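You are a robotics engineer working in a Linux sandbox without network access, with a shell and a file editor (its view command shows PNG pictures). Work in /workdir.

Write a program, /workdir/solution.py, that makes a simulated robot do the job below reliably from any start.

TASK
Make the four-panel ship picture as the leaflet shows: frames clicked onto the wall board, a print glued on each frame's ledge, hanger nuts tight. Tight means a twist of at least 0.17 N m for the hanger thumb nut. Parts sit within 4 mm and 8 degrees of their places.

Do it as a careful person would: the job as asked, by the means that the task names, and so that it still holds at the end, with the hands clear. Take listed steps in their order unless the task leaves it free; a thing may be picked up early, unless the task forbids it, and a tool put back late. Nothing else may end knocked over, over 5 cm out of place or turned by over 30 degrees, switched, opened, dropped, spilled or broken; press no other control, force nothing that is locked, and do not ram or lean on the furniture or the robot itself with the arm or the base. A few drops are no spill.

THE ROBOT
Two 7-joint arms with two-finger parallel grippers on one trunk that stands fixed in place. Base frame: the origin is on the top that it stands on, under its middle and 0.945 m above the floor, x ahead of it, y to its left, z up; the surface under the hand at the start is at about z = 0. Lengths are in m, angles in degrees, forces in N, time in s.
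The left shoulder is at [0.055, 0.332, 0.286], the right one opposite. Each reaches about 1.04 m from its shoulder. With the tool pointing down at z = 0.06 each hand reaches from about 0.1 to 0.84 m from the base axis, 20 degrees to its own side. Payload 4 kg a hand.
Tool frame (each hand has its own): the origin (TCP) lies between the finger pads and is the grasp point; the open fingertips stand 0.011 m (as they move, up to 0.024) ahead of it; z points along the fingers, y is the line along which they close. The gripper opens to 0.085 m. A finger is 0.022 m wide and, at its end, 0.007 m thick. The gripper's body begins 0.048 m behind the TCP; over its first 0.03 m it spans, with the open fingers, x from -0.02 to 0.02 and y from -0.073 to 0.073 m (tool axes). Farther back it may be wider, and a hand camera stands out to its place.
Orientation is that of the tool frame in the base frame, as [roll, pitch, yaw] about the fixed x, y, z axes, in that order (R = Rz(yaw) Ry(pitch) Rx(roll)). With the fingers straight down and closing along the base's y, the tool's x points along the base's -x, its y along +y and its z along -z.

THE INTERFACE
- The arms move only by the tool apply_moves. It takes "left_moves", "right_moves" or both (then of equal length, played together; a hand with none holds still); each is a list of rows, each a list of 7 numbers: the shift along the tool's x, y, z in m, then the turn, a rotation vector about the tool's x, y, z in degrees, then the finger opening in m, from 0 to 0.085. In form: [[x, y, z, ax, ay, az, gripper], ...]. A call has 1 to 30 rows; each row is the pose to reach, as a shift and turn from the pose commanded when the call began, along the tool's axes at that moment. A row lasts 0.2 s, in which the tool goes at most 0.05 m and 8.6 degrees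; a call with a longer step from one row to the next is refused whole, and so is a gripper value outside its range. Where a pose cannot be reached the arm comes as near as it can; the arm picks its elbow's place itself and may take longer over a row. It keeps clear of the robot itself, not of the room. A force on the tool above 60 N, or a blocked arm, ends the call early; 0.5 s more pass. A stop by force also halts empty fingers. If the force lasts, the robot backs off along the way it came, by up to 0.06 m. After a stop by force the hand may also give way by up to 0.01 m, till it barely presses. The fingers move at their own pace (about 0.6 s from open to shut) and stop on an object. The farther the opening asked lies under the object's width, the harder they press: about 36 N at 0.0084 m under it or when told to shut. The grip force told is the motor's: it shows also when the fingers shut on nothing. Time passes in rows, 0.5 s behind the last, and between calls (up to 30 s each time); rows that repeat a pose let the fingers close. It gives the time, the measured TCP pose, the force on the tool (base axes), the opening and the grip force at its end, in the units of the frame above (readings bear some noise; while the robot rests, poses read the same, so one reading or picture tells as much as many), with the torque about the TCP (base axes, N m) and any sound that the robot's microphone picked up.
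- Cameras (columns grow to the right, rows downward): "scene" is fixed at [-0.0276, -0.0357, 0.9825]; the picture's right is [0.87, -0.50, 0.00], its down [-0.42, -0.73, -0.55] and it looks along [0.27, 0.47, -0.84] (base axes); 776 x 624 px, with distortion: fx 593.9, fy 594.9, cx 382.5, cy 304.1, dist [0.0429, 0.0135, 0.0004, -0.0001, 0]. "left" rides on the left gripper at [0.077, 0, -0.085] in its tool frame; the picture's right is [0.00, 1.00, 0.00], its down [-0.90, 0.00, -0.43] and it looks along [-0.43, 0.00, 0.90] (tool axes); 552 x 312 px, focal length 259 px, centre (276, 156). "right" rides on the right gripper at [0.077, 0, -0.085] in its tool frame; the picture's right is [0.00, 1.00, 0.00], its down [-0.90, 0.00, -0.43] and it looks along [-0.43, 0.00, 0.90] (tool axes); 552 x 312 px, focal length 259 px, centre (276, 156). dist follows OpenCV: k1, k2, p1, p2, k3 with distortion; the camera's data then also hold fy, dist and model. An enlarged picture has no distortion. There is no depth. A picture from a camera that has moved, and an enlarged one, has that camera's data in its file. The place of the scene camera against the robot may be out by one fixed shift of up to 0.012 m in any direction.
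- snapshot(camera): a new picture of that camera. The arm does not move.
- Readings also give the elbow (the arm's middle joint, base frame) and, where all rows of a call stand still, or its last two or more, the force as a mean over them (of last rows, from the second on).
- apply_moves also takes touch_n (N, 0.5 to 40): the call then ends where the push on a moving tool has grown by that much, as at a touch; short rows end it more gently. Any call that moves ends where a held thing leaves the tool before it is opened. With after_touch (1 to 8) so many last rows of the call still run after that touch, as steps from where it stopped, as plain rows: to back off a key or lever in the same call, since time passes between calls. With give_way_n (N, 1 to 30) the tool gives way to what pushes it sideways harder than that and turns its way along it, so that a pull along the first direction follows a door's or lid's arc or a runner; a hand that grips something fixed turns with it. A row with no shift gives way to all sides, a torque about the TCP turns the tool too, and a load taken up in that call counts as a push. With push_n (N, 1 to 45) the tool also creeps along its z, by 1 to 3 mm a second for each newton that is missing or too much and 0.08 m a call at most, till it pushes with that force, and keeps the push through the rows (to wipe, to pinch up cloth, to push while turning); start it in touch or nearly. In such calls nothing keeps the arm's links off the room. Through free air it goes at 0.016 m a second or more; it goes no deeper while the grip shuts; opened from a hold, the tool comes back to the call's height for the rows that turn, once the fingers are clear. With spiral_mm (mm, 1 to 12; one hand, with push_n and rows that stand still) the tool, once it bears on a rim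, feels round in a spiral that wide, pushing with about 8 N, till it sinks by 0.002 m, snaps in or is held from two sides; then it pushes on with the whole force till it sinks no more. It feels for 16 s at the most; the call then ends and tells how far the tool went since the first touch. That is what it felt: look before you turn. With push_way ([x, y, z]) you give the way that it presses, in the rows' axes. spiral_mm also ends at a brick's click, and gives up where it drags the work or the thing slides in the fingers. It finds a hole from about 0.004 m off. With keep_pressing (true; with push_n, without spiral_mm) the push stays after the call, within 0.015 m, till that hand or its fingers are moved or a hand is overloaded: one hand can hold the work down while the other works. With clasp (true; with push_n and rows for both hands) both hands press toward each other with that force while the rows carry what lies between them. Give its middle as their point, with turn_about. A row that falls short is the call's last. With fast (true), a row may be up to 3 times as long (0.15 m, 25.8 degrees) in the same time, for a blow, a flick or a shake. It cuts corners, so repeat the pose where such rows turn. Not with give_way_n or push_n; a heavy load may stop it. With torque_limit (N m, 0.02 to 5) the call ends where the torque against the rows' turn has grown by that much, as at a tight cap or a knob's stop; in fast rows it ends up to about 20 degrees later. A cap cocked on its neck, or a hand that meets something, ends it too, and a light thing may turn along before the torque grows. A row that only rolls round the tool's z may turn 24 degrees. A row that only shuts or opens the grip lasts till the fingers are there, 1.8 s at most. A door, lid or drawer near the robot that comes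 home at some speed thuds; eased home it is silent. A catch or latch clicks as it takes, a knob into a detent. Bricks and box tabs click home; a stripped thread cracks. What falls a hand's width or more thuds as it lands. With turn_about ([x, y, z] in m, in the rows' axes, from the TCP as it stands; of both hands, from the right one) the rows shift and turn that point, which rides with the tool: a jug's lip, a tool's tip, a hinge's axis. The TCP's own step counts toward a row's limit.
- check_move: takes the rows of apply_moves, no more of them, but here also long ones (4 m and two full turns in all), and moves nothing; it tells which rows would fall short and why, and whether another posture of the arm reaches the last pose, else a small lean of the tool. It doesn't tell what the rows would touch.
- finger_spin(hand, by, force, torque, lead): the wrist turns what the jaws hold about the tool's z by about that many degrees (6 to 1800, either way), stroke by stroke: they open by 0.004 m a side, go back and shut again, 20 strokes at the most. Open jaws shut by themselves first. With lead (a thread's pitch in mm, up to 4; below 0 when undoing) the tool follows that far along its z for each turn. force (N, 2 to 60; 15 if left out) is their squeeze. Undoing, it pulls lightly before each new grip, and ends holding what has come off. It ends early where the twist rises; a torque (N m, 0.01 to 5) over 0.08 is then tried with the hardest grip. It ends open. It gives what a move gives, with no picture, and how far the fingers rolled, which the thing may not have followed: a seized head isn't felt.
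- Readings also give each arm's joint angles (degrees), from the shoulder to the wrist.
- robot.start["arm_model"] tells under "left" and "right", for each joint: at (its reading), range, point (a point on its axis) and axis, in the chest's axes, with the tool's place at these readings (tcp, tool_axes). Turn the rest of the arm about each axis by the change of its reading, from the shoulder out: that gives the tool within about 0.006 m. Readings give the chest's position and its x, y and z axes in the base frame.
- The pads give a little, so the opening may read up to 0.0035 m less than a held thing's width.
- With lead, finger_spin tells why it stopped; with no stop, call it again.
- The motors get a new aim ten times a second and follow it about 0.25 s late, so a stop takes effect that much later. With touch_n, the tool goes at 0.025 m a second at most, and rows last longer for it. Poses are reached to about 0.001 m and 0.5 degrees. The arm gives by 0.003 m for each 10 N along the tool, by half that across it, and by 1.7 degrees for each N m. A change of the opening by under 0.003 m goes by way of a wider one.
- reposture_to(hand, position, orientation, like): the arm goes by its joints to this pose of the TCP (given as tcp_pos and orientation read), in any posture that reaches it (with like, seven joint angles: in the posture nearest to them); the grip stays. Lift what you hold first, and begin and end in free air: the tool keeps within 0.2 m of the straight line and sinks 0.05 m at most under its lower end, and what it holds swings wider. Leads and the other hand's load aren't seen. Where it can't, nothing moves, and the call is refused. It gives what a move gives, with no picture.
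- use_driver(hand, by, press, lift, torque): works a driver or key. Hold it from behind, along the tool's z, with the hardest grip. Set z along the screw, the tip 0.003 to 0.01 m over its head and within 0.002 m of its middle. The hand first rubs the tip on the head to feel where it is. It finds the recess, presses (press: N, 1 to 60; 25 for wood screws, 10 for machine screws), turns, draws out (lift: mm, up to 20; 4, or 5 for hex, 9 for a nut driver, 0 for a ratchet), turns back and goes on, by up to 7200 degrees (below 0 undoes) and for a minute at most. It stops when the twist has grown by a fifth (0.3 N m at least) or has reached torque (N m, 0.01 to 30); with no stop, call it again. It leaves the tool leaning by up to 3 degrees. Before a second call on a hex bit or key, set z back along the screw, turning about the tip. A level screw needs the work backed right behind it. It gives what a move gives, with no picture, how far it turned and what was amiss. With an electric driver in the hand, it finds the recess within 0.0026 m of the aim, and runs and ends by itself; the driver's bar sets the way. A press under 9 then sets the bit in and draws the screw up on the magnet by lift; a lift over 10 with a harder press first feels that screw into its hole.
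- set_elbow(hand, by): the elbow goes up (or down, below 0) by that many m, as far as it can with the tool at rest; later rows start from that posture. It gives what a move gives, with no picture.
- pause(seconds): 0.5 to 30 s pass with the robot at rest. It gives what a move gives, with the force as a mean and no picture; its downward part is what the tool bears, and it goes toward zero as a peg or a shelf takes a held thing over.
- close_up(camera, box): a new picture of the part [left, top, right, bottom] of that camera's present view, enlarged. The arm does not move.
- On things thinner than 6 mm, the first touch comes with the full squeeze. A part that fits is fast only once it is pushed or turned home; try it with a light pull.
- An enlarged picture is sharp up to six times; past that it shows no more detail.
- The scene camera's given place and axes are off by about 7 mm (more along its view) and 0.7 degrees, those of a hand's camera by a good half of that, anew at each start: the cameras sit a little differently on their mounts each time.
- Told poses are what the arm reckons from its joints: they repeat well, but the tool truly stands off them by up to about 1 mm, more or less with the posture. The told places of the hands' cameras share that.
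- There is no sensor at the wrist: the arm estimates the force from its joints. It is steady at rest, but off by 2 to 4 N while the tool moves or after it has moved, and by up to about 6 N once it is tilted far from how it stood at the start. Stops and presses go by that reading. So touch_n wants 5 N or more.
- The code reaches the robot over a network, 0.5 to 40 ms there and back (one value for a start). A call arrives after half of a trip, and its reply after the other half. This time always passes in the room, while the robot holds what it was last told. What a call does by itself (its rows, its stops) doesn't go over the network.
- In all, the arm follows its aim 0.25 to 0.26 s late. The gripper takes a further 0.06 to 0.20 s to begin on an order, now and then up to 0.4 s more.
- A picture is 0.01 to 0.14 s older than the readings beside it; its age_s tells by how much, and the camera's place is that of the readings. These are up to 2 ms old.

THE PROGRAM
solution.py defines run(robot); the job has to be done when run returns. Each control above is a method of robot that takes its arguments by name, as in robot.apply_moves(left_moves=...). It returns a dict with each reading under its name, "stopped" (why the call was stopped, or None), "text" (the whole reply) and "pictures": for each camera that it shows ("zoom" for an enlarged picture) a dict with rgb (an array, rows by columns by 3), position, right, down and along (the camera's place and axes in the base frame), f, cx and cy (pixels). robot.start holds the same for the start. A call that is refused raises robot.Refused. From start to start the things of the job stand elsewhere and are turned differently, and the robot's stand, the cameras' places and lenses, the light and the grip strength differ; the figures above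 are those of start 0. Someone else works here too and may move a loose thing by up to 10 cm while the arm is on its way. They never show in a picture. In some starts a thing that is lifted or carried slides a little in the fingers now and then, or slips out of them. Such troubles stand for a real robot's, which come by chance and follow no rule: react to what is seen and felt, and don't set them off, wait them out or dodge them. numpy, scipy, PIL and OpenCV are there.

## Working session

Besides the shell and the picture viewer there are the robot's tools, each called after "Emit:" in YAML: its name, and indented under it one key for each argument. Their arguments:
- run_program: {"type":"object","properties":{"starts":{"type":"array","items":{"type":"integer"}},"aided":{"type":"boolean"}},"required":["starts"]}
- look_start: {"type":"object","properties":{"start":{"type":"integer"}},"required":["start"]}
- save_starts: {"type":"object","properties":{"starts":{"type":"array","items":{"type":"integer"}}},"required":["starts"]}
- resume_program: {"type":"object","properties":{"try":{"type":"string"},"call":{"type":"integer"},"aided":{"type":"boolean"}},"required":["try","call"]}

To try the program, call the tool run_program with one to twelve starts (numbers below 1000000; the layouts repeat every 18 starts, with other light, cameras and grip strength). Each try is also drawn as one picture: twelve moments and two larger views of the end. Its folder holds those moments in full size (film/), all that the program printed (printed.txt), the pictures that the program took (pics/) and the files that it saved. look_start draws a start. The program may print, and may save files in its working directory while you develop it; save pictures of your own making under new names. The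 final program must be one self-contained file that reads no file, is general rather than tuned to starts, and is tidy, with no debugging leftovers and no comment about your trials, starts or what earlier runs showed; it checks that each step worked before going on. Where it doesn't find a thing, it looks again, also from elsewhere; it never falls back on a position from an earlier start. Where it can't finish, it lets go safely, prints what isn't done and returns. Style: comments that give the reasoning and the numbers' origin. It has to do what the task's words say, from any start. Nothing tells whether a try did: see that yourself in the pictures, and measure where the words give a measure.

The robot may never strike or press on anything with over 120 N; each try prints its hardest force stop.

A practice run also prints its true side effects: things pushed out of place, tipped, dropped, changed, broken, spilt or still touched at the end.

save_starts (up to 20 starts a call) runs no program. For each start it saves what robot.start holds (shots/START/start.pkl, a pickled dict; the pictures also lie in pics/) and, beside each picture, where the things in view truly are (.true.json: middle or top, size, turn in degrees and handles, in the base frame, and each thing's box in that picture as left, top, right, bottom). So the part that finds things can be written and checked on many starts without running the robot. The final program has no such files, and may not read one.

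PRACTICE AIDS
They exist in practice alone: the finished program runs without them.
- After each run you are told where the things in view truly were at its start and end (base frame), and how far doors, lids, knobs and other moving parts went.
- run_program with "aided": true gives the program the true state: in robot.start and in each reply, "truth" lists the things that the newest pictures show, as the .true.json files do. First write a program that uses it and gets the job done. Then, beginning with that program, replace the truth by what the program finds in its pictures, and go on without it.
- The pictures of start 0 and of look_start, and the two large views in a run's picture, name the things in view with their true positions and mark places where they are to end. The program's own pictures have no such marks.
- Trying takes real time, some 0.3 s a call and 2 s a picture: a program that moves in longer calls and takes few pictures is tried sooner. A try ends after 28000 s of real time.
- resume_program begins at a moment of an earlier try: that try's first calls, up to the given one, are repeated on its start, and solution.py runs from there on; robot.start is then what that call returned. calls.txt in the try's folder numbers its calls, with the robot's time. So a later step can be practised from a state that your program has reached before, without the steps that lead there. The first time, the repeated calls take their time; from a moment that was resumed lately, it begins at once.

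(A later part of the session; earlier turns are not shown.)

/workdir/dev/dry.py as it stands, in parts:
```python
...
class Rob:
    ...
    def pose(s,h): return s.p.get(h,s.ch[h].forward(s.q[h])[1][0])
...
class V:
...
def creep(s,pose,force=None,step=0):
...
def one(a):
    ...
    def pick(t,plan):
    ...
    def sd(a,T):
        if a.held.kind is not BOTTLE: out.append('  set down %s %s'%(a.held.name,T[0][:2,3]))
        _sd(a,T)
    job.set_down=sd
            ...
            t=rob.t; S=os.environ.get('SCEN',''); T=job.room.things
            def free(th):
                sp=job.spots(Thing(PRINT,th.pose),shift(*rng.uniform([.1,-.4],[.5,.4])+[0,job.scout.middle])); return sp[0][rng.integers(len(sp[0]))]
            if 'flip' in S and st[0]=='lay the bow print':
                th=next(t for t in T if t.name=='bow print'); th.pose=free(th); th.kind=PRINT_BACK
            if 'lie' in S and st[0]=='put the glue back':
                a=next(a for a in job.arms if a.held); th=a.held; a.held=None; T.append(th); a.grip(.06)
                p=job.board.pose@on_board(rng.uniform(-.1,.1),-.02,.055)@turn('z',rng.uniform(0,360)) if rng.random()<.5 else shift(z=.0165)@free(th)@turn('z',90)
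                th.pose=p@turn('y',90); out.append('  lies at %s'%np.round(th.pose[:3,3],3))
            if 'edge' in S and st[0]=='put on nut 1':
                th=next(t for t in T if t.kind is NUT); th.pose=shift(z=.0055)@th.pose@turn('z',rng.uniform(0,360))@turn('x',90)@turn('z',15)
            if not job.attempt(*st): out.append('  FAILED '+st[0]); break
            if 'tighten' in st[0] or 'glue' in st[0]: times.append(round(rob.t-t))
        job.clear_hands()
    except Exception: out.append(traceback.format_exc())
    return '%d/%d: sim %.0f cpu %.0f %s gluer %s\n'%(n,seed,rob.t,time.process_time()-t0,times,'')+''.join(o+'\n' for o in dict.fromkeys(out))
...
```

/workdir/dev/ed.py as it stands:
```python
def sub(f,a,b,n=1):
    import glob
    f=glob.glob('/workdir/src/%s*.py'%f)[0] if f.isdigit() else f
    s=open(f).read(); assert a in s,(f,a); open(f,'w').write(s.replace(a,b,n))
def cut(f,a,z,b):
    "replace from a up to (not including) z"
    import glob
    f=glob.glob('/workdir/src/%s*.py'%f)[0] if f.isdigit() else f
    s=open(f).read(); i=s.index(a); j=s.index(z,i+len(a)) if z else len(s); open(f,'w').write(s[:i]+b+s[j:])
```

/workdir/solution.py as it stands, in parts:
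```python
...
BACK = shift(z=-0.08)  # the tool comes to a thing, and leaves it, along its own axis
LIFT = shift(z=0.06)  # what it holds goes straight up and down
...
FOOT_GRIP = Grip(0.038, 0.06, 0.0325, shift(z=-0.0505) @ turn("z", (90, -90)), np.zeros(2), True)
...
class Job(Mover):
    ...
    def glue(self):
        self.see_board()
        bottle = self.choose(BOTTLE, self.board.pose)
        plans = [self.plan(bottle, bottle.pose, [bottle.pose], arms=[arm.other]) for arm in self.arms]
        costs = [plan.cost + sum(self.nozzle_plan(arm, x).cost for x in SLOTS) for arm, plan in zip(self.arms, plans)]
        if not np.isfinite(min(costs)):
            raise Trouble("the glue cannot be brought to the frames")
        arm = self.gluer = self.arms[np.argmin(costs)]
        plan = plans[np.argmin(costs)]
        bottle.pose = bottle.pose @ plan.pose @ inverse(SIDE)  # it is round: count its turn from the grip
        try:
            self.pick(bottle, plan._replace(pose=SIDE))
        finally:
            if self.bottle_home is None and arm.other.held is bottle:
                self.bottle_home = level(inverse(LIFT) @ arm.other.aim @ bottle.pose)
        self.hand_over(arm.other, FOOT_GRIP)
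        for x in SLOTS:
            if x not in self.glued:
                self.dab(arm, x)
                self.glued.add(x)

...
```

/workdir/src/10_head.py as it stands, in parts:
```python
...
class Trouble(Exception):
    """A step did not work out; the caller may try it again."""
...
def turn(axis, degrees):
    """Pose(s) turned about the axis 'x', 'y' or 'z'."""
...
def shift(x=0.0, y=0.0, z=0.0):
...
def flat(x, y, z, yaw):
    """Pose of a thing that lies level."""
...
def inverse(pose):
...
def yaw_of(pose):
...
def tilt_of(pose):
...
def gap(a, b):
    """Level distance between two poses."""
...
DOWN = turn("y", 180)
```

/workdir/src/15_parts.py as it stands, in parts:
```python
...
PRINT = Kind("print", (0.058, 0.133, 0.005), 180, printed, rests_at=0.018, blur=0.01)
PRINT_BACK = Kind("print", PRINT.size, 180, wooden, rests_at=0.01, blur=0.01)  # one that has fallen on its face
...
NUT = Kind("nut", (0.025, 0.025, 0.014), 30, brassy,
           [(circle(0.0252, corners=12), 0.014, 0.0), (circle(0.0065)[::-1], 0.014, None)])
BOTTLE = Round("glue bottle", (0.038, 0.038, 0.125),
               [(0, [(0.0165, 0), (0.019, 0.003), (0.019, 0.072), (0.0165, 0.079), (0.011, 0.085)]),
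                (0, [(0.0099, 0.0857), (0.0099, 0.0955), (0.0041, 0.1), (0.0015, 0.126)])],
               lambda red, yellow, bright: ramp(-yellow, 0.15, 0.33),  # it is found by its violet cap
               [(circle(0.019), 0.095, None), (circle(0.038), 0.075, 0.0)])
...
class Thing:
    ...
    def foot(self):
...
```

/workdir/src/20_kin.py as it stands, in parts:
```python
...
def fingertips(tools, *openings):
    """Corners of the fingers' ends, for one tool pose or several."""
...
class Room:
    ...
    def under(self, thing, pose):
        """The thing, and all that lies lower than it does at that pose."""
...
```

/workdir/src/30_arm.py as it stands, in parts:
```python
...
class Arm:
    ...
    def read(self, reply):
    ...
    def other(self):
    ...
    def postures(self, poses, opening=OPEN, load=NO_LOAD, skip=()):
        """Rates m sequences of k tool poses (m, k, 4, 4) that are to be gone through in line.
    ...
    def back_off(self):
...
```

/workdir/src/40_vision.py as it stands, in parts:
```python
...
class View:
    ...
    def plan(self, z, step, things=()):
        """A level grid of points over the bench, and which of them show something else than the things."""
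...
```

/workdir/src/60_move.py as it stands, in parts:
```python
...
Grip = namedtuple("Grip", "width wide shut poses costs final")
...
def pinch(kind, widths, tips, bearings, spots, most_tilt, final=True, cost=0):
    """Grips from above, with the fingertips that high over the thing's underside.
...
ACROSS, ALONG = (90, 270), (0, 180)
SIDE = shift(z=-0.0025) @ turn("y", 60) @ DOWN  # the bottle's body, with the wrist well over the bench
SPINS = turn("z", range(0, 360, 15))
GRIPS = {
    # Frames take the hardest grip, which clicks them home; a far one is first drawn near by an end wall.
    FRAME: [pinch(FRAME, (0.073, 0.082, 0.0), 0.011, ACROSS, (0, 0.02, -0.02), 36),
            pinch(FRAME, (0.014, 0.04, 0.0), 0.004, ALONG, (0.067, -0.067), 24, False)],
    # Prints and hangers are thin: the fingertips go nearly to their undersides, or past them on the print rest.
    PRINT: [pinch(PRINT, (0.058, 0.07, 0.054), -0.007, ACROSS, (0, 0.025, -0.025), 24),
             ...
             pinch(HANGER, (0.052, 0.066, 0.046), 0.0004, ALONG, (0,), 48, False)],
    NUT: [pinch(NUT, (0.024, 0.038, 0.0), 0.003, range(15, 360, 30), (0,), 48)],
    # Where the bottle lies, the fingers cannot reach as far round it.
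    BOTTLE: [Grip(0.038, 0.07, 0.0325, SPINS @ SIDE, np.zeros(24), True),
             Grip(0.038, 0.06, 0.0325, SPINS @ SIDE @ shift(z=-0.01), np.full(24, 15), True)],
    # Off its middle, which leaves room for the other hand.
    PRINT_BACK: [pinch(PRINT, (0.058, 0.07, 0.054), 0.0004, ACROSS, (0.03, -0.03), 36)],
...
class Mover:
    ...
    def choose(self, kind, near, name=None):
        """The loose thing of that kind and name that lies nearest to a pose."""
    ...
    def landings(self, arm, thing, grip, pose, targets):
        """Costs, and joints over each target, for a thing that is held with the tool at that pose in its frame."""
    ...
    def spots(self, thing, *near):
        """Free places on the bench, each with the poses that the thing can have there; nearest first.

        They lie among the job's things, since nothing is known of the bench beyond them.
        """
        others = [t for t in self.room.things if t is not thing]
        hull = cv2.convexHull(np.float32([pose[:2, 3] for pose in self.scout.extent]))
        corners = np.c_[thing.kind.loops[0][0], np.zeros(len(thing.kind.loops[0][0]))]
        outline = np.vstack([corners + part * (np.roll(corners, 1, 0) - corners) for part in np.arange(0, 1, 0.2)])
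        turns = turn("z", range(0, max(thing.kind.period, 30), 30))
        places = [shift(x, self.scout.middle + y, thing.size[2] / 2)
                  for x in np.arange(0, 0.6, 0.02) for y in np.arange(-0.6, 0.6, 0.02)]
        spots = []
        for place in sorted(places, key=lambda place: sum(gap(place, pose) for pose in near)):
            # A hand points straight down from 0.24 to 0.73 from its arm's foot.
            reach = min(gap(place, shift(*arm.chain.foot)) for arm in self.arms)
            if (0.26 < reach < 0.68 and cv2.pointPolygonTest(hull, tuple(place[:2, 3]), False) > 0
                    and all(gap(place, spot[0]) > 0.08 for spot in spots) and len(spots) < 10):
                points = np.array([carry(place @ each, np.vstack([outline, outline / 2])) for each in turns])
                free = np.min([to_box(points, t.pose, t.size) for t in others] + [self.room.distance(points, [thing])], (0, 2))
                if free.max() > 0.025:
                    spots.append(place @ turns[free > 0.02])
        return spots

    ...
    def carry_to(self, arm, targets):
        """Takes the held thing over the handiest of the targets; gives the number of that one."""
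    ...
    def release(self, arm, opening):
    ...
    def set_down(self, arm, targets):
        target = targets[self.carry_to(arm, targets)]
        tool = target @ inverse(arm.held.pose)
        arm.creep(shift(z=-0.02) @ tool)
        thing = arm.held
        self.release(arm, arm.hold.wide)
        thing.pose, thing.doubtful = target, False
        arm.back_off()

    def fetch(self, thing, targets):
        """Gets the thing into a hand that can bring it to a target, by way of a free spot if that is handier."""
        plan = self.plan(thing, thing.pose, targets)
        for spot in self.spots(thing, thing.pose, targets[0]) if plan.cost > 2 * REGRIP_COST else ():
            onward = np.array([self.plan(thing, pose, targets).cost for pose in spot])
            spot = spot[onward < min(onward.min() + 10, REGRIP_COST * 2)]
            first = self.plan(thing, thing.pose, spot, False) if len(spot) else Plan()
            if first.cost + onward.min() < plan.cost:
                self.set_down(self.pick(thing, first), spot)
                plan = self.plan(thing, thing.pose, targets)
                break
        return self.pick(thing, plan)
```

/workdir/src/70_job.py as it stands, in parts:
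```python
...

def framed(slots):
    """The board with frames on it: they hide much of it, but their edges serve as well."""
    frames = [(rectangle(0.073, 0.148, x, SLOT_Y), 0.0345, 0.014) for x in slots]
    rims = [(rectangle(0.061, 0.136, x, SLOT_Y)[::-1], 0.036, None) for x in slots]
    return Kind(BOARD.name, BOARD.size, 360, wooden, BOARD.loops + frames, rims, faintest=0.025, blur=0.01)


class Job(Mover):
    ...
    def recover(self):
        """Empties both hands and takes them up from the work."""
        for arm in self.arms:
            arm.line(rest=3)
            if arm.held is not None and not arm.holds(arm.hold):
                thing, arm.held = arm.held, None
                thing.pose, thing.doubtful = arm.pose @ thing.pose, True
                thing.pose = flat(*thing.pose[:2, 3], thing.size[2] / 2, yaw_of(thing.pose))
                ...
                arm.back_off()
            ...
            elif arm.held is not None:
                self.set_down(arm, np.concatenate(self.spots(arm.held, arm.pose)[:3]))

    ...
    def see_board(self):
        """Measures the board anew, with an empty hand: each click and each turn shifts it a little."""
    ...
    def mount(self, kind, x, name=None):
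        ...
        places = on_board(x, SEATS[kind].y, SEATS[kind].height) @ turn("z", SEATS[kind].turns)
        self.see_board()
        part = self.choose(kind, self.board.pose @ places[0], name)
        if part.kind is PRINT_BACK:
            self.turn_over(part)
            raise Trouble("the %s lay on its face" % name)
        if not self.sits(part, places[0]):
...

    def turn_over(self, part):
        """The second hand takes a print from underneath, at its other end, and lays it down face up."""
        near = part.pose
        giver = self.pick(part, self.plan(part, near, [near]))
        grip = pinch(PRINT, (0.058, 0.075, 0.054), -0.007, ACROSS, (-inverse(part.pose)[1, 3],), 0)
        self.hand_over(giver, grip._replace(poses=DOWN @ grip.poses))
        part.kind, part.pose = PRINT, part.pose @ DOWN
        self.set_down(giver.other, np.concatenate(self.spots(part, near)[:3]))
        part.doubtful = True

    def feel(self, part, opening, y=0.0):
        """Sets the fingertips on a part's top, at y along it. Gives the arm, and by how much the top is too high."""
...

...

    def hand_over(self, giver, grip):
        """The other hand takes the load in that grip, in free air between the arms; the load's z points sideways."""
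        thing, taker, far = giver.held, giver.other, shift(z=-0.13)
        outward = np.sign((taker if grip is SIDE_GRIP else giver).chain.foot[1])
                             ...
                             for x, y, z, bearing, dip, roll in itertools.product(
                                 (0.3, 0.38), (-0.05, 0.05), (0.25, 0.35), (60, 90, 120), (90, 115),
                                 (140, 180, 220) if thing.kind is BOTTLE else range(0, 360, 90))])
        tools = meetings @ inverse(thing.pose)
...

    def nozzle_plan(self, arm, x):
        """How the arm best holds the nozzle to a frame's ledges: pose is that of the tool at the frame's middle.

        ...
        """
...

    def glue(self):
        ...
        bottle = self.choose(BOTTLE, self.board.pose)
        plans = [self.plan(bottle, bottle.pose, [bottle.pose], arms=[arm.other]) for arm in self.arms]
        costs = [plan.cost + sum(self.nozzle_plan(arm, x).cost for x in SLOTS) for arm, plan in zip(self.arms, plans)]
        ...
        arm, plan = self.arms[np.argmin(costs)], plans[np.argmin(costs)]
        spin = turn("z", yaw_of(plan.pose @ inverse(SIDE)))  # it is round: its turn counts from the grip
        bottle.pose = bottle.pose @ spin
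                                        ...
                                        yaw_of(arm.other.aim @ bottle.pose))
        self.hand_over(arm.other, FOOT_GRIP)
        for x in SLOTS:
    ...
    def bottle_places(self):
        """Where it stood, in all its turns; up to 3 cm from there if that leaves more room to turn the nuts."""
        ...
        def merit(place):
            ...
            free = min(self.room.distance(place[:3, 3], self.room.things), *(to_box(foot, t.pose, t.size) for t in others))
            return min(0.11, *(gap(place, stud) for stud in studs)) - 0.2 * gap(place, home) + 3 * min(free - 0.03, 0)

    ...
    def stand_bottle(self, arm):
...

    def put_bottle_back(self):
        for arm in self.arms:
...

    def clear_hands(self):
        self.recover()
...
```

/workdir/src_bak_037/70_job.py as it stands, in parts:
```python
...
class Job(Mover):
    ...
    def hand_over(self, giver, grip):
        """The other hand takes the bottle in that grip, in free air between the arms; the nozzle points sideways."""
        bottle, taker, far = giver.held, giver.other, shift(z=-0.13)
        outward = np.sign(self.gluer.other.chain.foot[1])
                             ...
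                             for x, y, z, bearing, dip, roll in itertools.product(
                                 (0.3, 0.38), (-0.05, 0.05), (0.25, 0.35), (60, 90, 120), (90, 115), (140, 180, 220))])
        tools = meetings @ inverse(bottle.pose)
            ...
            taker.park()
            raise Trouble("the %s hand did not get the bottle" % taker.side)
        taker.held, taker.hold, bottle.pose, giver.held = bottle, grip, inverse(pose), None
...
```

```bash
cd /workdir; cat > /tmp/e5.py <<'EOF'
exec(open('/workdir/dev/ed.py').read())
sub('70','else range(0, 360, 90))])','else range(20, 360, 90))])')
sub('70','self.set_down(arm, np.concatenate(self.spots(arm.held, arm.pose)[:3]))','self.put_aside(arm)')
sub('70','self.set_down(giver.other, np.concatenate(self.spots(part, near)[:3]))','self.put_aside(giver.other)')
sub('70','''        near = part.pose
        giver = self.pick(part, self.plan(part, near, [near]))''','''        giver = self.pick(part, self.plan(part, part.pose, [part.pose]))''')
sub('60','''    def fetch(self''','''    def put_aside(self, arm):
        spots = self.spots(arm.held, arm.pose, shift(*arm.chain.foot))
        if not spots:
            raise Trouble("there is no room for the %s" % arm.held.name)
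        self.set_down(arm, np.concatenate(spots))

    def fetch(self''')
f='/workdir/dev/dry.py'
sub(f,"th.pose=p@turn('y',90); out","""th.pose=p@turn('y',90); G=GRIPS[BOTTLE][1]; tl=th.pose@G.poses; un=job.room.under(th,th.pose)
                for a in job.arms:
                    c=a.postures(np.stack([tl@BACK,tl,LIFT@tl],1),G.wide,skip=un+[a.other])[0]; out.append('  %s pick %s tips %s land %.0f nozzle %.0f'%(a.side,np.flatnonzero(np.isfinite(c)),np.flatnonzero((fingertips(tl,G.wide,G.width)[...,2].min(1)>th.foot-.0015)&(tl[:,2,2]<-.7)),job.landings(a,th,G,G.poses[0],job.bottle_places())[0].min(),np.degrees(np.arctan2(th.pose[1,2],th.pose[0,2]))))
                out""")
sub(f,"except Exception: out.append(traceback.format_exc())","except Exception: out.append(traceback.format_exc()[-200:])")
sub(f,"            if 'tighten' in st[0]","            if os.environ.get('UNTIL')==st[0]: break\n            if 'tighten' in st[0]")
EOF
python3 /tmp/e5.py; time UNTIL="put the glue back" SCEN=lie OMP_NUM_THREADS=1 python3 dev/dry.py "range(12)" 2>&1 | cut -c1-150 | grep -v "^  turn .* stroke 150\|made up\|  pick" | head -150; sed -n 76,97p src/20_kin.py
```

```text
0/0: sim 298 cpu 5 [137] gluer 
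  left pick [] tips [12] land 7 nozzle 180
  right pick [11] tips [12] land 8 nozzle 180
  lies at [0.32  0.24  0.019]
  put the glue back: the glue bottle is out of reach
  FAILED put the glue back
1/0: sim 327 cpu 5 [145] gluer 
  left pick [ 9 10 11 12 13] tips [12] land 7 nozzle 90
  right pick [] tips [12] land 9 nozzle 90
  lies at [0.14  0.579 0.019]
  put the glue back: the bottle did not stand in its place
2/0: sim 301 cpu 4 [143] gluer 
  left pick [14 15 16 17] tips [12] land 7 nozzle -157
  right pick [7 8 9] tips [12] land 11 nozzle -157
  lies at [0.3   0.544 0.055]
  put the glue back: the glue bottle is out of reach
  FAILED put the glue back
3/0: sim 317 cpu 4 [158] gluer 
  left pick [14 15 16 17] tips [12] land 6 nozzle -162
  right pick [7 8 9] tips [12] land 10 nozzle -162
  lies at [0.298 0.553 0.055]
  put the glue back: the glue bottle is out of reach
  FAILED put the glue back
4/0: sim 313 cpu 4 [147] gluer 
  left pick [ 9 10 11 12 13 14 15] tips [12] land 9 nozzle -120
  right pick [] tips [12] land 8 nozzle -120
  lies at [0.3   0.88  0.019]
  put the glue back: the bottle did not stand in its place
5/0: sim 330 cpu 6 [146] gluer 
  left pick [11 12 13 14 15] tips [12] land 6 nozzle 180
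  right pick [] tips [12] land 11 nozzle 180
  lies at [0.34  0.74  0.019]
  put the glue back: the bottle did not stand in its place
6/0: sim 342 cpu 5 [154] gluer 
  left pick [12 13 14 15] tips [12] land 8 nozzle -120
  right pick [] tips [12] land 10 nozzle -120
  lies at [0.12  0.745 0.019]
  put the glue back: the bottle did not stand in its place
7/0: sim 337 cpu 6 [138] gluer 
  set down frame [0.38  0.806]
  left pick [10 11 12 13] tips [12] land 6 nozzle 150
  right pick [] tips [12] land 8 nozzle 150
  lies at [0.46  0.786 0.019]
  put the glue back: the bottle did not stand in its place
8/0: sim 325 cpu 4 [146] gluer 
  left pick [ 7  8  9 10 11 12 13 14] tips [12] land 8 nozzle 25
  right pick [] tips [12] land 8 nozzle 25
  lies at [0.248 0.353 0.055]
  put the glue back: the bottle did not stand in its place
9/0: sim 315 cpu 5 [138] gluer 
  left pick [11 12 13 14 15] tips [12] land 7 nozzle -150
  right pick [] tips [12] land 9 nozzle -150
  lies at [0.22  0.772 0.019]
  put the glue back: the bottle did not stand in its place
10/0: sim 323 cpu 5 [143] gluer 
  left pick [12 13 14 15] tips [12] land 8 nozzle -150
  right pick [] tips [12] land 8 nozzle -150
  lies at [0.2   0.696 0.019]
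  put the glue back: the bottle did not stand in its place
11/0: sim 324 cpu 5 [146] gluer 
  set down frame [0.44  0.815]
  left pick [ 7 16 17] tips [12] land 8 nozzle -142
  right pick [7 8] tips [12] land 8 nozzle -142
  lies at [0.222 0.495 0.055]
  put the glue back: the glue bottle is out of reach
  FAILED put the glue back
HAND_BALLS = np.array([
    [0, 0, -0.26, 0.044], [0, 0, -0.21, 0.042], [0, 0, -0.16, 0.042], [0, 0, -0.12, 0.043],
    [0, 0, -0.085, 0.039], [0.052, 0.026, -0.155, 0.026], [0.052, -0.026, -0.155, 0.026],
    [0.05, 0, -0.11, 0.02], [0.083, 0, -0.096, 0.024]])
BODY_BALLS = len(LINK_RADII) + len(HAND_BALLS)  # all further ones are fingers or what they hold
NO_LOAD = np.empty((0, 4))


def hand_balls(opening, load=NO_LOAD):
    half, tip = opening / 2, tip_ahead(opening)
    finger = [[0, 0.03 + 0.55 * half, -0.055, 0.022], [0, half + 0.012, tip - 0.048, 0.017],
              [0, half + 0.004, tip - 0.024, 0.011]]
    finger += [[x, half + 0.0035, tip - 0.004, 0.004] for x in (-0.007, 0, 0.007)]
    return np.vstack([HAND_BALLS, finger, np.multiply(finger, [1, -1, 1, 1]), load])


def fingertips(tools, *openings):
    """Corners of the fingers' ends, for one tool pose or several."""
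    corners = [[x, side * (opening / 2 + y), tip_ahead(opening), 1] for opening in openings
               for x in (-0.011, 0.011) for y in (0, 0.007) for side in (1, -1)]
    return (corners @ np.swapaxes(tools, -1, -2))[..., :3]

real	0m32.837s
user	0m57.398s
sys	0m2.487s
```

```bash
cd /workdir; cat > /tmp/e6.py <<'EOF'
exec(open('/workdir/dev/ed.py').read())
cut('60','    # Where the bottle lies','    # Off its middle','''    # Where the bottle lies, the fingers cannot reach as far round it, and the camera may have to face its foot.
    BOTTLE: [Grip(0.038, 0.07, 0.0325, SPINS @ SIDE, np.zeros(24), True)] + [
        Grip(0.038, 0.06, 0.0325, SPINS @ SIDE @ turn("y", lean) @ flat(0, 0, -0.01, roll), np.full(24, 15), False)
        for lean, roll in ((0, 0), (15, 0), (-15, 0), (-15, 180))],
''')
cut('70','''        self.see_board()
        bottle = self.choose(BOTTLE, self.board.pose)''','        plans = [self.plan(bottle','''        bottle = self.standing_bottle()
        self.see_board()
''')
cut('70','        spin = turn("z", yaw_of(plan','        self.hand_over(arm.other, FOOT_GRIP)','''        bottle.pose = bottle.pose @ plan.pose @ inverse(SIDE)  # it is round: count its turn from the grip
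        try:
            self.pick(bottle, plan._replace(pose=SIDE))
        finally:
            if self.bottle_home is None and arm.other.held is bottle:
                self.bottle_home = upright_bottle(arm.other.aim @ bottle.pose)
''')
sub('70','''def framed(slots)''','''def upright_bottle(pose):
    return flat(*pose[:2, 3], BOTTLE.size[2] / 2, yaw_of(pose))


def framed(slots)''')
cut('70','    def put_bottle_back','    def clear_hands','''    def standing_bottle(self):
        """The bottle. If it has fallen over or away from its place, it is first stood up there."""
        bottle = self.choose(BOTTLE, self.board.pose)
        if tilt_of(bottle.pose) < 15 and (self.bottle_home is None or gap(bottle.pose, self.bottle_home) < 0.04):
            return bottle
        if self.bottle_home is None:
            self.bottle_home = upright_bottle(bottle.pose)
        self.stand_bottle(self.pick(bottle, self.plan(bottle, bottle.pose, self.bottle_places(), False)))
        raise Trouble("the bottle did not stand in its place")

    def put_bottle_back(self):
        for arm in self.arms:
            if arm.held is not None:
                self.stand_bottle(arm)
        self.standing_bottle()

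''')
f='/workdir/dev/dry.py'
cut(f,"; G=GRIPS[BOTTLE][1]","out.append('  lies at","; ")
sub(f,"lies at %s'%np.round(th.pose[:3,3],3)","lies at %s nozzle %.0f'%(np.round(th.pose[:3,3],3),np.degrees(np.arctan2(th.pose[1,2],th.pose[0,2])))")
EOF
python3 /tmp/e6.py; time UNTIL="put the glue back" SCEN=lie OMP_NUM_THREADS=1 python3 dev/dry.py "range(18)" "[0,1]" 2>&1 | cut -c1-150 | grep -v "^  turn .* stroke 150\|made up\|  pick\|did not stand\|set down" | grep -B2 FAILED
```

```text
7/1: sim 130 cpu 37 [] gluer 
  click on frame 4: the frame is out of reach
  FAILED click on frame 4
--
  lies at [0.304 0.481 0.055] nozzle -174
  put the glue back: the glue bottle is out of reach
  FAILED put the glue back
--
  lies at [0.222 0.495 0.055] nozzle -142
  put the glue back: the glue bottle is out of reach
  FAILED put the glue back
--
  lies at [0.44  0.776 0.019] nozzle -150
  put the glue back: the glue bottle is out of reach
  FAILED put the glue back
--
  lies at [0.24  0.518 0.019] nozzle 180
  put the glue back: the glue bottle is out of reach
  FAILED put the glue back
real	1m49.061s
user	3m25.278s
sys	0m4.097s
```

```bash
cd /workdir; time SCEN=flip,edge OMP_NUM_THREADS=1 python3 dev/dry.py "range(18)" 2>&1 | cut -c1-150 | grep -v "^  turn .* stroke 150\|made up\|  pick [^n]\|did not stand\|set down\|on its face" | head -100
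```

```text
0/0: sim 443 cpu 11 [138, 46] gluer 
  lay the bow print: the bow print cannot be brought to its place in this grip
  FAILED lay the bow print
rkdir/src/60_move.py", line 164, in carry_to
    raise Trouble("the %s cannot be brought to its place in this grip" % arm.held.name)
Trouble: the bow print cannot be brought to its place in this grip

1/0: sim 455 cpu 10 [145, 43] gluer 
  lay the bow print: the bow print cannot be brought to its place in this grip
  FAILED lay the bow print
rkdir/src/60_move.py", line 164, in carry_to
    raise Trouble("the %s cannot be brought to its place in this grip" % arm.held.name)
Trouble: the bow print cannot be brought to its place in this grip

2/0: sim 452 cpu 11 [142, 44] gluer 
  lay the bow print: the bow print cannot be brought to its place in this grip
  FAILED lay the bow print
rkdir/src/60_move.py", line 164, in carry_to
    raise Trouble("the %s cannot be brought to its place in this grip" % arm.held.name)
Trouble: the bow print cannot be brought to its place in this grip

3/0: sim 461 cpu 11 [158, 44] gluer 
  lay the bow print: the bow print cannot be brought to its place in this grip
  FAILED lay the bow print
rkdir/src/60_move.py", line 164, in carry_to
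    raise Trouble("the %s cannot be brought to its place in this grip" % arm.held.name)
Trouble: the bow print cannot be brought to its place in this grip

4/0: sim 440 cpu 10 [147, 46] gluer 
  lay the bow print: the bow print cannot be brought to its place in this grip
  FAILED lay the bow print
rkdir/src/60_move.py", line 164, in carry_to
    raise Trouble("the %s cannot be brought to its place in this grip" % arm.held.name)
Trouble: the bow print cannot be brought to its place in this grip

5/0: sim 446 cpu 12 [146, 44] gluer 
  lay the bow print: the bow print cannot be brought to its place in this grip
  FAILED lay the bow print
rkdir/src/60_move.py", line 164, in carry_to
    raise Trouble("the %s cannot be brought to its place in this grip" % arm.held.name)
Trouble: the bow print cannot be brought to its place in this grip

6/0: sim 481 cpu 10 [154, 46] gluer 
  lay the bow print: the bow print cannot be brought to its place in this grip
  FAILED lay the bow print
rkdir/src/60_move.py", line 164, in carry_to
    raise Trouble("the %s cannot be brought to its place in this grip" % arm.held.name)
Trouble: the bow print cannot be brought to its place in this grip

7/0: sim 475 cpu 11 [138, 46] gluer 
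  lay the bow print: the bow print cannot be brought to its place in this grip
  FAILED lay the bow print
rkdir/src/60_move.py", line 164, in carry_to
    raise Trouble("the %s cannot be brought to its place in this grip" % arm.held.name)
Trouble: the bow print cannot be brought to its place in this grip

8/0: sim 445 cpu 10 [146, 46] gluer 
  lay the bow print: the bow print cannot be brought to its place in this grip
  FAILED lay the bow print
rkdir/src/60_move.py", line 164, in carry_to
    raise Trouble("the %s cannot be brought to its place in this grip" % arm.held.name)
Trouble: the bow print cannot be brought to its place in this grip

9/0: sim 445 cpu 11 [138, 46] gluer 
  lay the bow print: the bow print cannot be brought to its place in this grip
  FAILED lay the bow print
rkdir/src/60_move.py", line 164, in carry_to
    raise Trouble("the %s cannot be brought to its place in this grip" % arm.held.name)
Trouble: the bow print cannot be brought to its place in this grip

10/0: sim 441 cpu 10 [143, 46] gluer 
  lay the bow print: the bow print cannot be brought to its place in this grip
  FAILED lay the bow print
rkdir/src/60_move.py", line 164, in carry_to
    raise Trouble("the %s cannot be brought to its place in this grip" % arm.held.name)
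Trouble: the bow print cannot be brought to its place in this grip

11/0: sim 477 cpu 11 [146, 46] gluer 
  lay the bow print: the bow print cannot be brought to its place in this grip
  FAILED lay the bow print
rkdir/src/60_move.py", line 164, in carry_to
    raise Trouble("the %s cannot be brought to its place in this grip" % arm.held.name)
Trouble: the bow print cannot be brought to its place in this grip

12/0: sim 746 cpu 67 [140, 44] gluer 
  put on nut 1: the nut is out of reach
  FAILED put on nut 1
13/0: sim 479 cpu 12 [141, 43] gluer 
  lay the bow print: the bow print cannot be brought to its place in this grip
  FAILED lay the bow print
rkdir/src/60_move.py", line 164, in carry_to
    raise Trouble("the %s cannot be brought to its place in this grip" % arm.held.name)
Trouble: the bow print cannot be brought to its place in this grip

14/0: sim 441 cpu 11 [142, 46] gluer 
  lay the bow print: the bow print cannot be brought to its place in this grip
  FAILED lay the bow print
rkdir/src/60_move.py", line 164, in carry_to
    raise Trouble("the %s cannot be brought to its place in this grip" % arm.held.name)
Trouble: the bow print cannot be brought to its place in this grip
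real	3m3.013s
user	4m59.969s
sys	0m4.476s
```

```bash
cd /workdir; cat > /tmp/e7.py <<'EOF'
exec(open('/workdir/dev/ed.py').read())
cut('60','    # Off its middle','}\n','''    PRINT_BACK: [pinch(PRINT, (0.058, 0.07, 0.054), 0.0004, ACROSS, (0.045, -0.045), 48)],
''')
cut('70','    def turn_over','    def feel(self','''    def turn_over(self, part):
        """A print that lies on its face is taken by one end and stood on the other, leaning so that it falls face up."""
        places = np.concatenate([spot @ turn("z", half) for spot in self.spots(part, part.pose)[:3] for half in (0, 180)])
        end = shift(y=-PRINT.size[1] / 2)
        leaning = places @ end @ turn("x", 65) @ inverse(end) @ DOWN
        targets = np.concatenate([leaning, leaning @ turn("z", 180)])
        chosen = self.set_down(self.pick(part, self.plan(part, part.pose, targets)), targets)
        part.kind, part.pose, part.doubtful = PRINT, places[chosen % len(places)], True

''')
sub('60','''        target = targets[self.carry_to(arm, targets)]
        tool = target @ inverse(arm.held.pose)
        arm.creep(shift(z=-0.02) @ tool)
        thing = arm.held
        self.release(arm, arm.hold.wide)
        thing.pose, thing.doubtful = target, False
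        arm.back_off()
''','''        """Puts the held thing down at the handiest of the targets; gives the number of that one."""
        thing, chosen = arm.held, self.carry_to(arm, targets)
        arm.creep(shift(z=-0.02) @ targets[chosen] @ inverse(thing.pose))
        self.release(arm, arm.hold.wide)
        thing.pose, thing.doubtful = targets[chosen], False
        arm.back_off()
        return chosen
''')
sub('70','''        """The other hand takes the load in that grip, in free air between the arms; the load's z points sideways."""
        thing, taker''','''        """The other hand takes the bottle in that grip, in free air between the arms; the nozzle points sideways."""
        thing, taker''')
sub('70','''(90, 115),
                                 (140, 180, 220) if thing.kind is BOTTLE else range(20, 360, 90))])''','''(90, 115), (140, 180, 220))])''')
import re
s=open('/workdir/src/70_job.py').read(); i=s.index('    def hand_over'); j=s.index('    def nozzle_plan')
s=s[:i]+re.sub(r'\bthing\b','bottle',s[i:j]).replace('the %s" % (taker.side, bottle.name)','the bottle" % taker.side')+s[j:]; open('/workdir/src/70_job.py','w').write(s)
sub('/workdir/dev/dry.py','        _sd(a,T)','        return _sd(a,T)')
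EOF
python3 /tmp/e7.py; time UNTIL="put on nut 1" SCEN=flip,edge OMP_NUM_THREADS=1 python3 dev/dry.py "range(18)" 2>&1 | cut -c1-150 | grep -v "^  turn .* stroke 150\|made up\|  pick [^nb]\|did not stand\|set down\|on its face" | head -100
```

```text
0/0: sim 689 cpu 13 [138, 46] gluer 
  pick bow print at [0.34 0.74] by left cost 40 tilt 24 
  pick bow print at [0.34 0.82] by left cost 27 tilt 12 
  pick nut at [0.19 0.3 ] by left cost 34 tilt 24 
1/0: sim 696 cpu 51 [145, 43] gluer 
  pick bow print at [0.3  0.82] by left cost 43 tilt 24 
  pick bow print at [0.38 0.82] by left cost 30 tilt 12 
  put on nut 1: the nut is out of reach
  FAILED put on nut 1
2/0: sim 703 cpu 58 [142, 44] gluer 
  pick bow print at [0.22 0.74] by left cost 35 tilt 24 
  pick bow print at [0.28 0.84] by left cost 25 tilt 0 
  put on nut 1: the nut is out of reach
  FAILED put on nut 1
3/0: sim 741 cpu 14 [158, 44] gluer 
  pick bow print at [0.2  0.74] by left cost 36 tilt 24 
4/0: sim 710 cpu 55 [147, 46] gluer 
  pick bow print at [0.4  0.78] by left cost 43 tilt 24 
  pick bow print at [0.32 0.78] by left cost 27 tilt 12 
  put on nut 1: the nut is out of reach
  FAILED put on nut 1
5/0: sim 509 cpu 66 [146, 44] gluer 
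  pick bow print at [0.42 0.78] by left cost 39 tilt 24 
  pick bow print at [0.42 0.78] by left cost 31 tilt 12 
  lay the stern print: the stern print is out of reach
  FAILED lay the stern print
6/0: sim 725 cpu 58 [154, 46] gluer 
  pick bow print at [0.42 0.75] by left cost 42 tilt 24 
  pick bow print at [0.42 0.83] by left cost 33 tilt 0 
  put on nut 1: the nut is out of reach
  FAILED put on nut 1
7/0: sim 738 cpu 48 [138, 46] gluer 
  pick bow print at [0.36 0.81] by left cost 40 tilt 24 
  pick bow print at [0.36 0.89] by left cost 34 tilt 0 
  put on nut 1: the nut is out of reach
  FAILED put on nut 1
8/0: sim 714 cpu 67 [146, 46] gluer 
  pick bow print at [0.24 0.83] by left cost 35 tilt 24 
  pick bow print at [0.32 0.83] by left cost 32 tilt 12 
  put on nut 1: the nut is out of reach
  FAILED put on nut 1
9/0: sim 695 cpu 58 [138, 46] gluer 
  pick bow print at [0.44 0.81] by left cost 35 tilt 24 
  put on nut 1: the nut is out of reach
  FAILED put on nut 1
10/0: sim 686 cpu 55 [143, 46] gluer 
  pick bow print at [0.24 0.68] by left cost 41 tilt 24 
  put on nut 1: the nut is out of reach
  FAILED put on nut 1
11/0: sim 721 cpu 57 [146, 46] gluer 
  pick bow print at [0.22 0.82] by left cost 37 tilt 24 
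  pick bow print at [0.3  0.84] by left cost 35 tilt 12 
  put on nut 1: the nut is out of reach
  FAILED put on nut 1
12/0: sim 708 cpu 68 [140, 44] gluer 
  pick bow print at [0.3  0.21] by right cost 40 tilt 24 
  pick bow print at [0.38 0.29] by right cost 28 tilt 12 
  put on nut 1: the nut is out of reach
  FAILED put on nut 1
13/0: sim 726 cpu 66 [141, 43] gluer 
  pick bow print at [0.44 0.78] by left cost 35 tilt 24 
  put on nut 1: the nut is out of reach
  FAILED put on nut 1
14/0: sim 740 cpu 14 [142, 46] gluer 
  pick bow print at [0.46 0.48] by left cost 61 tilt 24 
  pick bow print at [0.38 0.52] by left cost 31 tilt 12 
15/0: sim 676 cpu 52 [148, 45] gluer 
  pick bow print at [0.38 0.77] by left cost 36 tilt 24 
  pick bow print at [0.38 0.85] by left cost 30 tilt 12 
  put on nut 1: the nut is out of reach
  FAILED put on nut 1
16/0: sim 722 cpu 47 [138, 46] gluer 
  pick bow print at [0.16 0.62] by left cost 42 tilt 24 
  pick bow print at [0.24 0.74] by left cost 29 tilt 12 
  put on nut 1: the nut is out of reach
  FAILED put on nut 1
17/0: sim 380 cpu 66 [151, 43] gluer 
  lay the rock print: the rock print is out of reach
  FAILED lay the rock print
real	8m34.357s
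user	14m56.568s
sys	0m16.925s
```

```bash
cd /workdir; cat > /tmp/e8.py <<'EOF'
exec(open('/workdir/dev/ed.py').read())
cut('70','    def turn_over','    def feel(self','''    def tip_over(self, part):
        """Stands a print that lies on its face, or a nut that stands on edge, aslant on its end, so that it falls flat."""
        kind, lean, turns = (NUT, 45, range(0, 360, 30)) if part.kind is NUT else (PRINT, 65, (0, 180))
        places = np.concatenate([spot @ turn("z", each) for spot in self.spots(part, part.pose)[:2] for each in turns[::2]])
        end = shift(0, *-part.size[1:] / 2)
        leaning = places @ end @ turn("x", lean) @ inverse(end) @ DOWN
        targets = np.concatenate([leaning @ turn("z", each) for each in turns])
        chosen = self.set_down(self.pick(part, self.plan(part, part.pose, targets, False)), targets)
        part.kind, part.pose, part.doubtful = kind, places[chosen % len(places)], True

''')
sub('70','for each in turns[::2]])','for each in turns])')
sub('70','''        if part.kind is PRINT_BACK:
            self.turn_over(part)
            raise Trouble("the %s lay on its face" % name)''','''        if part.kind is PRINT_BACK or kind is NUT and tilt_of(part.pose) > 55:
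            self.tip_over(part)
            raise Trouble("the %s had to be turned over" % part.name)''')
sub('60','''    NUT: [pinch(NUT, (0.024, 0.038, 0.0), 0.003, range(15, 360, 30), (0,), 48)],''','''    NUT: [pinch(NUT, (0.024, 0.038, 0.0), 0.003, range(15, 360, 30), (0,), 48),
          Grip(0.024, 0.038, 0.0, np.concatenate([SPINS @ turn("y", 90) @ flat(0, 0, 0.015, roll) @ DOWN  # on edge
                                                  for roll in (0, 180)]), np.full(48, 50), False)],''')
sub('70','return min(0.11, *(gap','return min(0.085, *(gap')
sub('/workdir/dev/dry.py',"        if a.held.kind is not BOTTLE: out","        if a.held.kind is BOTTLE: out.append('  bottle %s moved %s'%(np.round(T[0][:2,3],3),np.round((T[0]-job.bottle_home)[:2,3],3)))\n        if a.held.kind is not BOTTLE: out")
EOF
python3 /tmp/e8.py; time UNTIL="put on nut 1" SCEN=edge OMP_NUM_THREADS=1 python3 dev/dry.py "range(18)" 2>&1 | cut -c1-150 | grep -v "^  turn .* stroke 150\|made up [^g]\|  pick [^nb]\|did not stand\|set down\|turned over\|moved \[0. 0.\]" | head -100
```

```text
0/0: sim 651 cpu 11 [138, 46] gluer 
  pick nut at [0.19 0.3 ] by left cost 34 tilt 24 
1/0: sim 725 cpu 13 [145, 43] gluer 
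  pick nut at [0.24 0.22] by right cost 71 tilt 90 nonfinal
  pick nut at [0.3  0.22] by left cost 29 tilt 0 
2/0: sim 663 cpu 14 [142, 44] gluer 
  (made up glue bottle at [0.34  0.084])
  bottle [0.34  0.056] moved [ 0.    -0.028]
  put on nut 1: the nut is out of reach
  FAILED put on nut 1
3/0: sim 700 cpu 12 [158, 44] gluer 
  (made up glue bottle at [0.38 0.02])
  bottle [0.388 0.007] moved [ 0.008 -0.013]
4/0: sim 670 cpu 14 [147, 46] gluer 
  put on nut 1: the nut is out of reach
  FAILED put on nut 1
5/0: sim 471 cpu 67 [146, 44] gluer 
  (made up glue bottle at [0.42 0.02])
  bottle [0.407 0.028] moved [-0.013  0.008]
  lay the stern print: the stern print is out of reach
  FAILED lay the stern print
6/0: sim 702 cpu 15 [154, 46] gluer 
  pick bow print at [0.18 0.18] by left cost 26 tilt 12 
  pick bow print at [0.12 0.75] by left cost 29 tilt 12 
  put on nut 1: the nut is out of reach
  FAILED put on nut 1
7/0: sim 697 cpu 17 [138, 46] gluer 
  put on nut 1: the nut is out of reach
  FAILED put on nut 1
8/0: sim 692 cpu 14 [146, 46] gluer 
  put on nut 1: the nut is out of reach
  FAILED put on nut 1
9/0: sim 712 cpu 11 [138, 46] gluer 
  (made up glue bottle at [0.4   0.052])
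  pick nut at [0.19 0.36] by right cost 81 tilt 90 nonfinal
10/0: sim 647 cpu 14 [143, 46] gluer 
  put on nut 1: the nut is out of reach
  FAILED put on nut 1
11/0: sim 738 cpu 12 [146, 46] gluer 
  pick nut at [0.36 0.34] by left cost 69 tilt 90 nonfinal
12/0: sim 681 cpu 17 [140, 44] gluer 
  bottle [ 0.392 -0.232] moved [ 0.024 -0.014]
  put on nut 1: the nut is out of reach
  FAILED put on nut 1
13/0: sim 676 cpu 15 [141, 43] gluer 
  (made up glue bottle at [0.42  0.036])
  put on nut 1: the nut is out of reach
  FAILED put on nut 1
14/0: sim 695 cpu 13 [142, 46] gluer 
15/0: sim 648 cpu 13 [148, 45] gluer 
  put on nut 1: the nut is out of reach
  FAILED put on nut 1
16/0: sim 691 cpu 15 [138, 46] gluer 
  put on nut 1: the nut is out of reach
  FAILED put on nut 1
17/0: sim 380 cpu 64 [151, 43] gluer 
  (made up glue bottle at [0.44 0.04])
  lay the rock print: the rock print is out of reach
  FAILED lay the rock print
real	3m30.183s
user	5m51.202s
sys	0m4.290s
```

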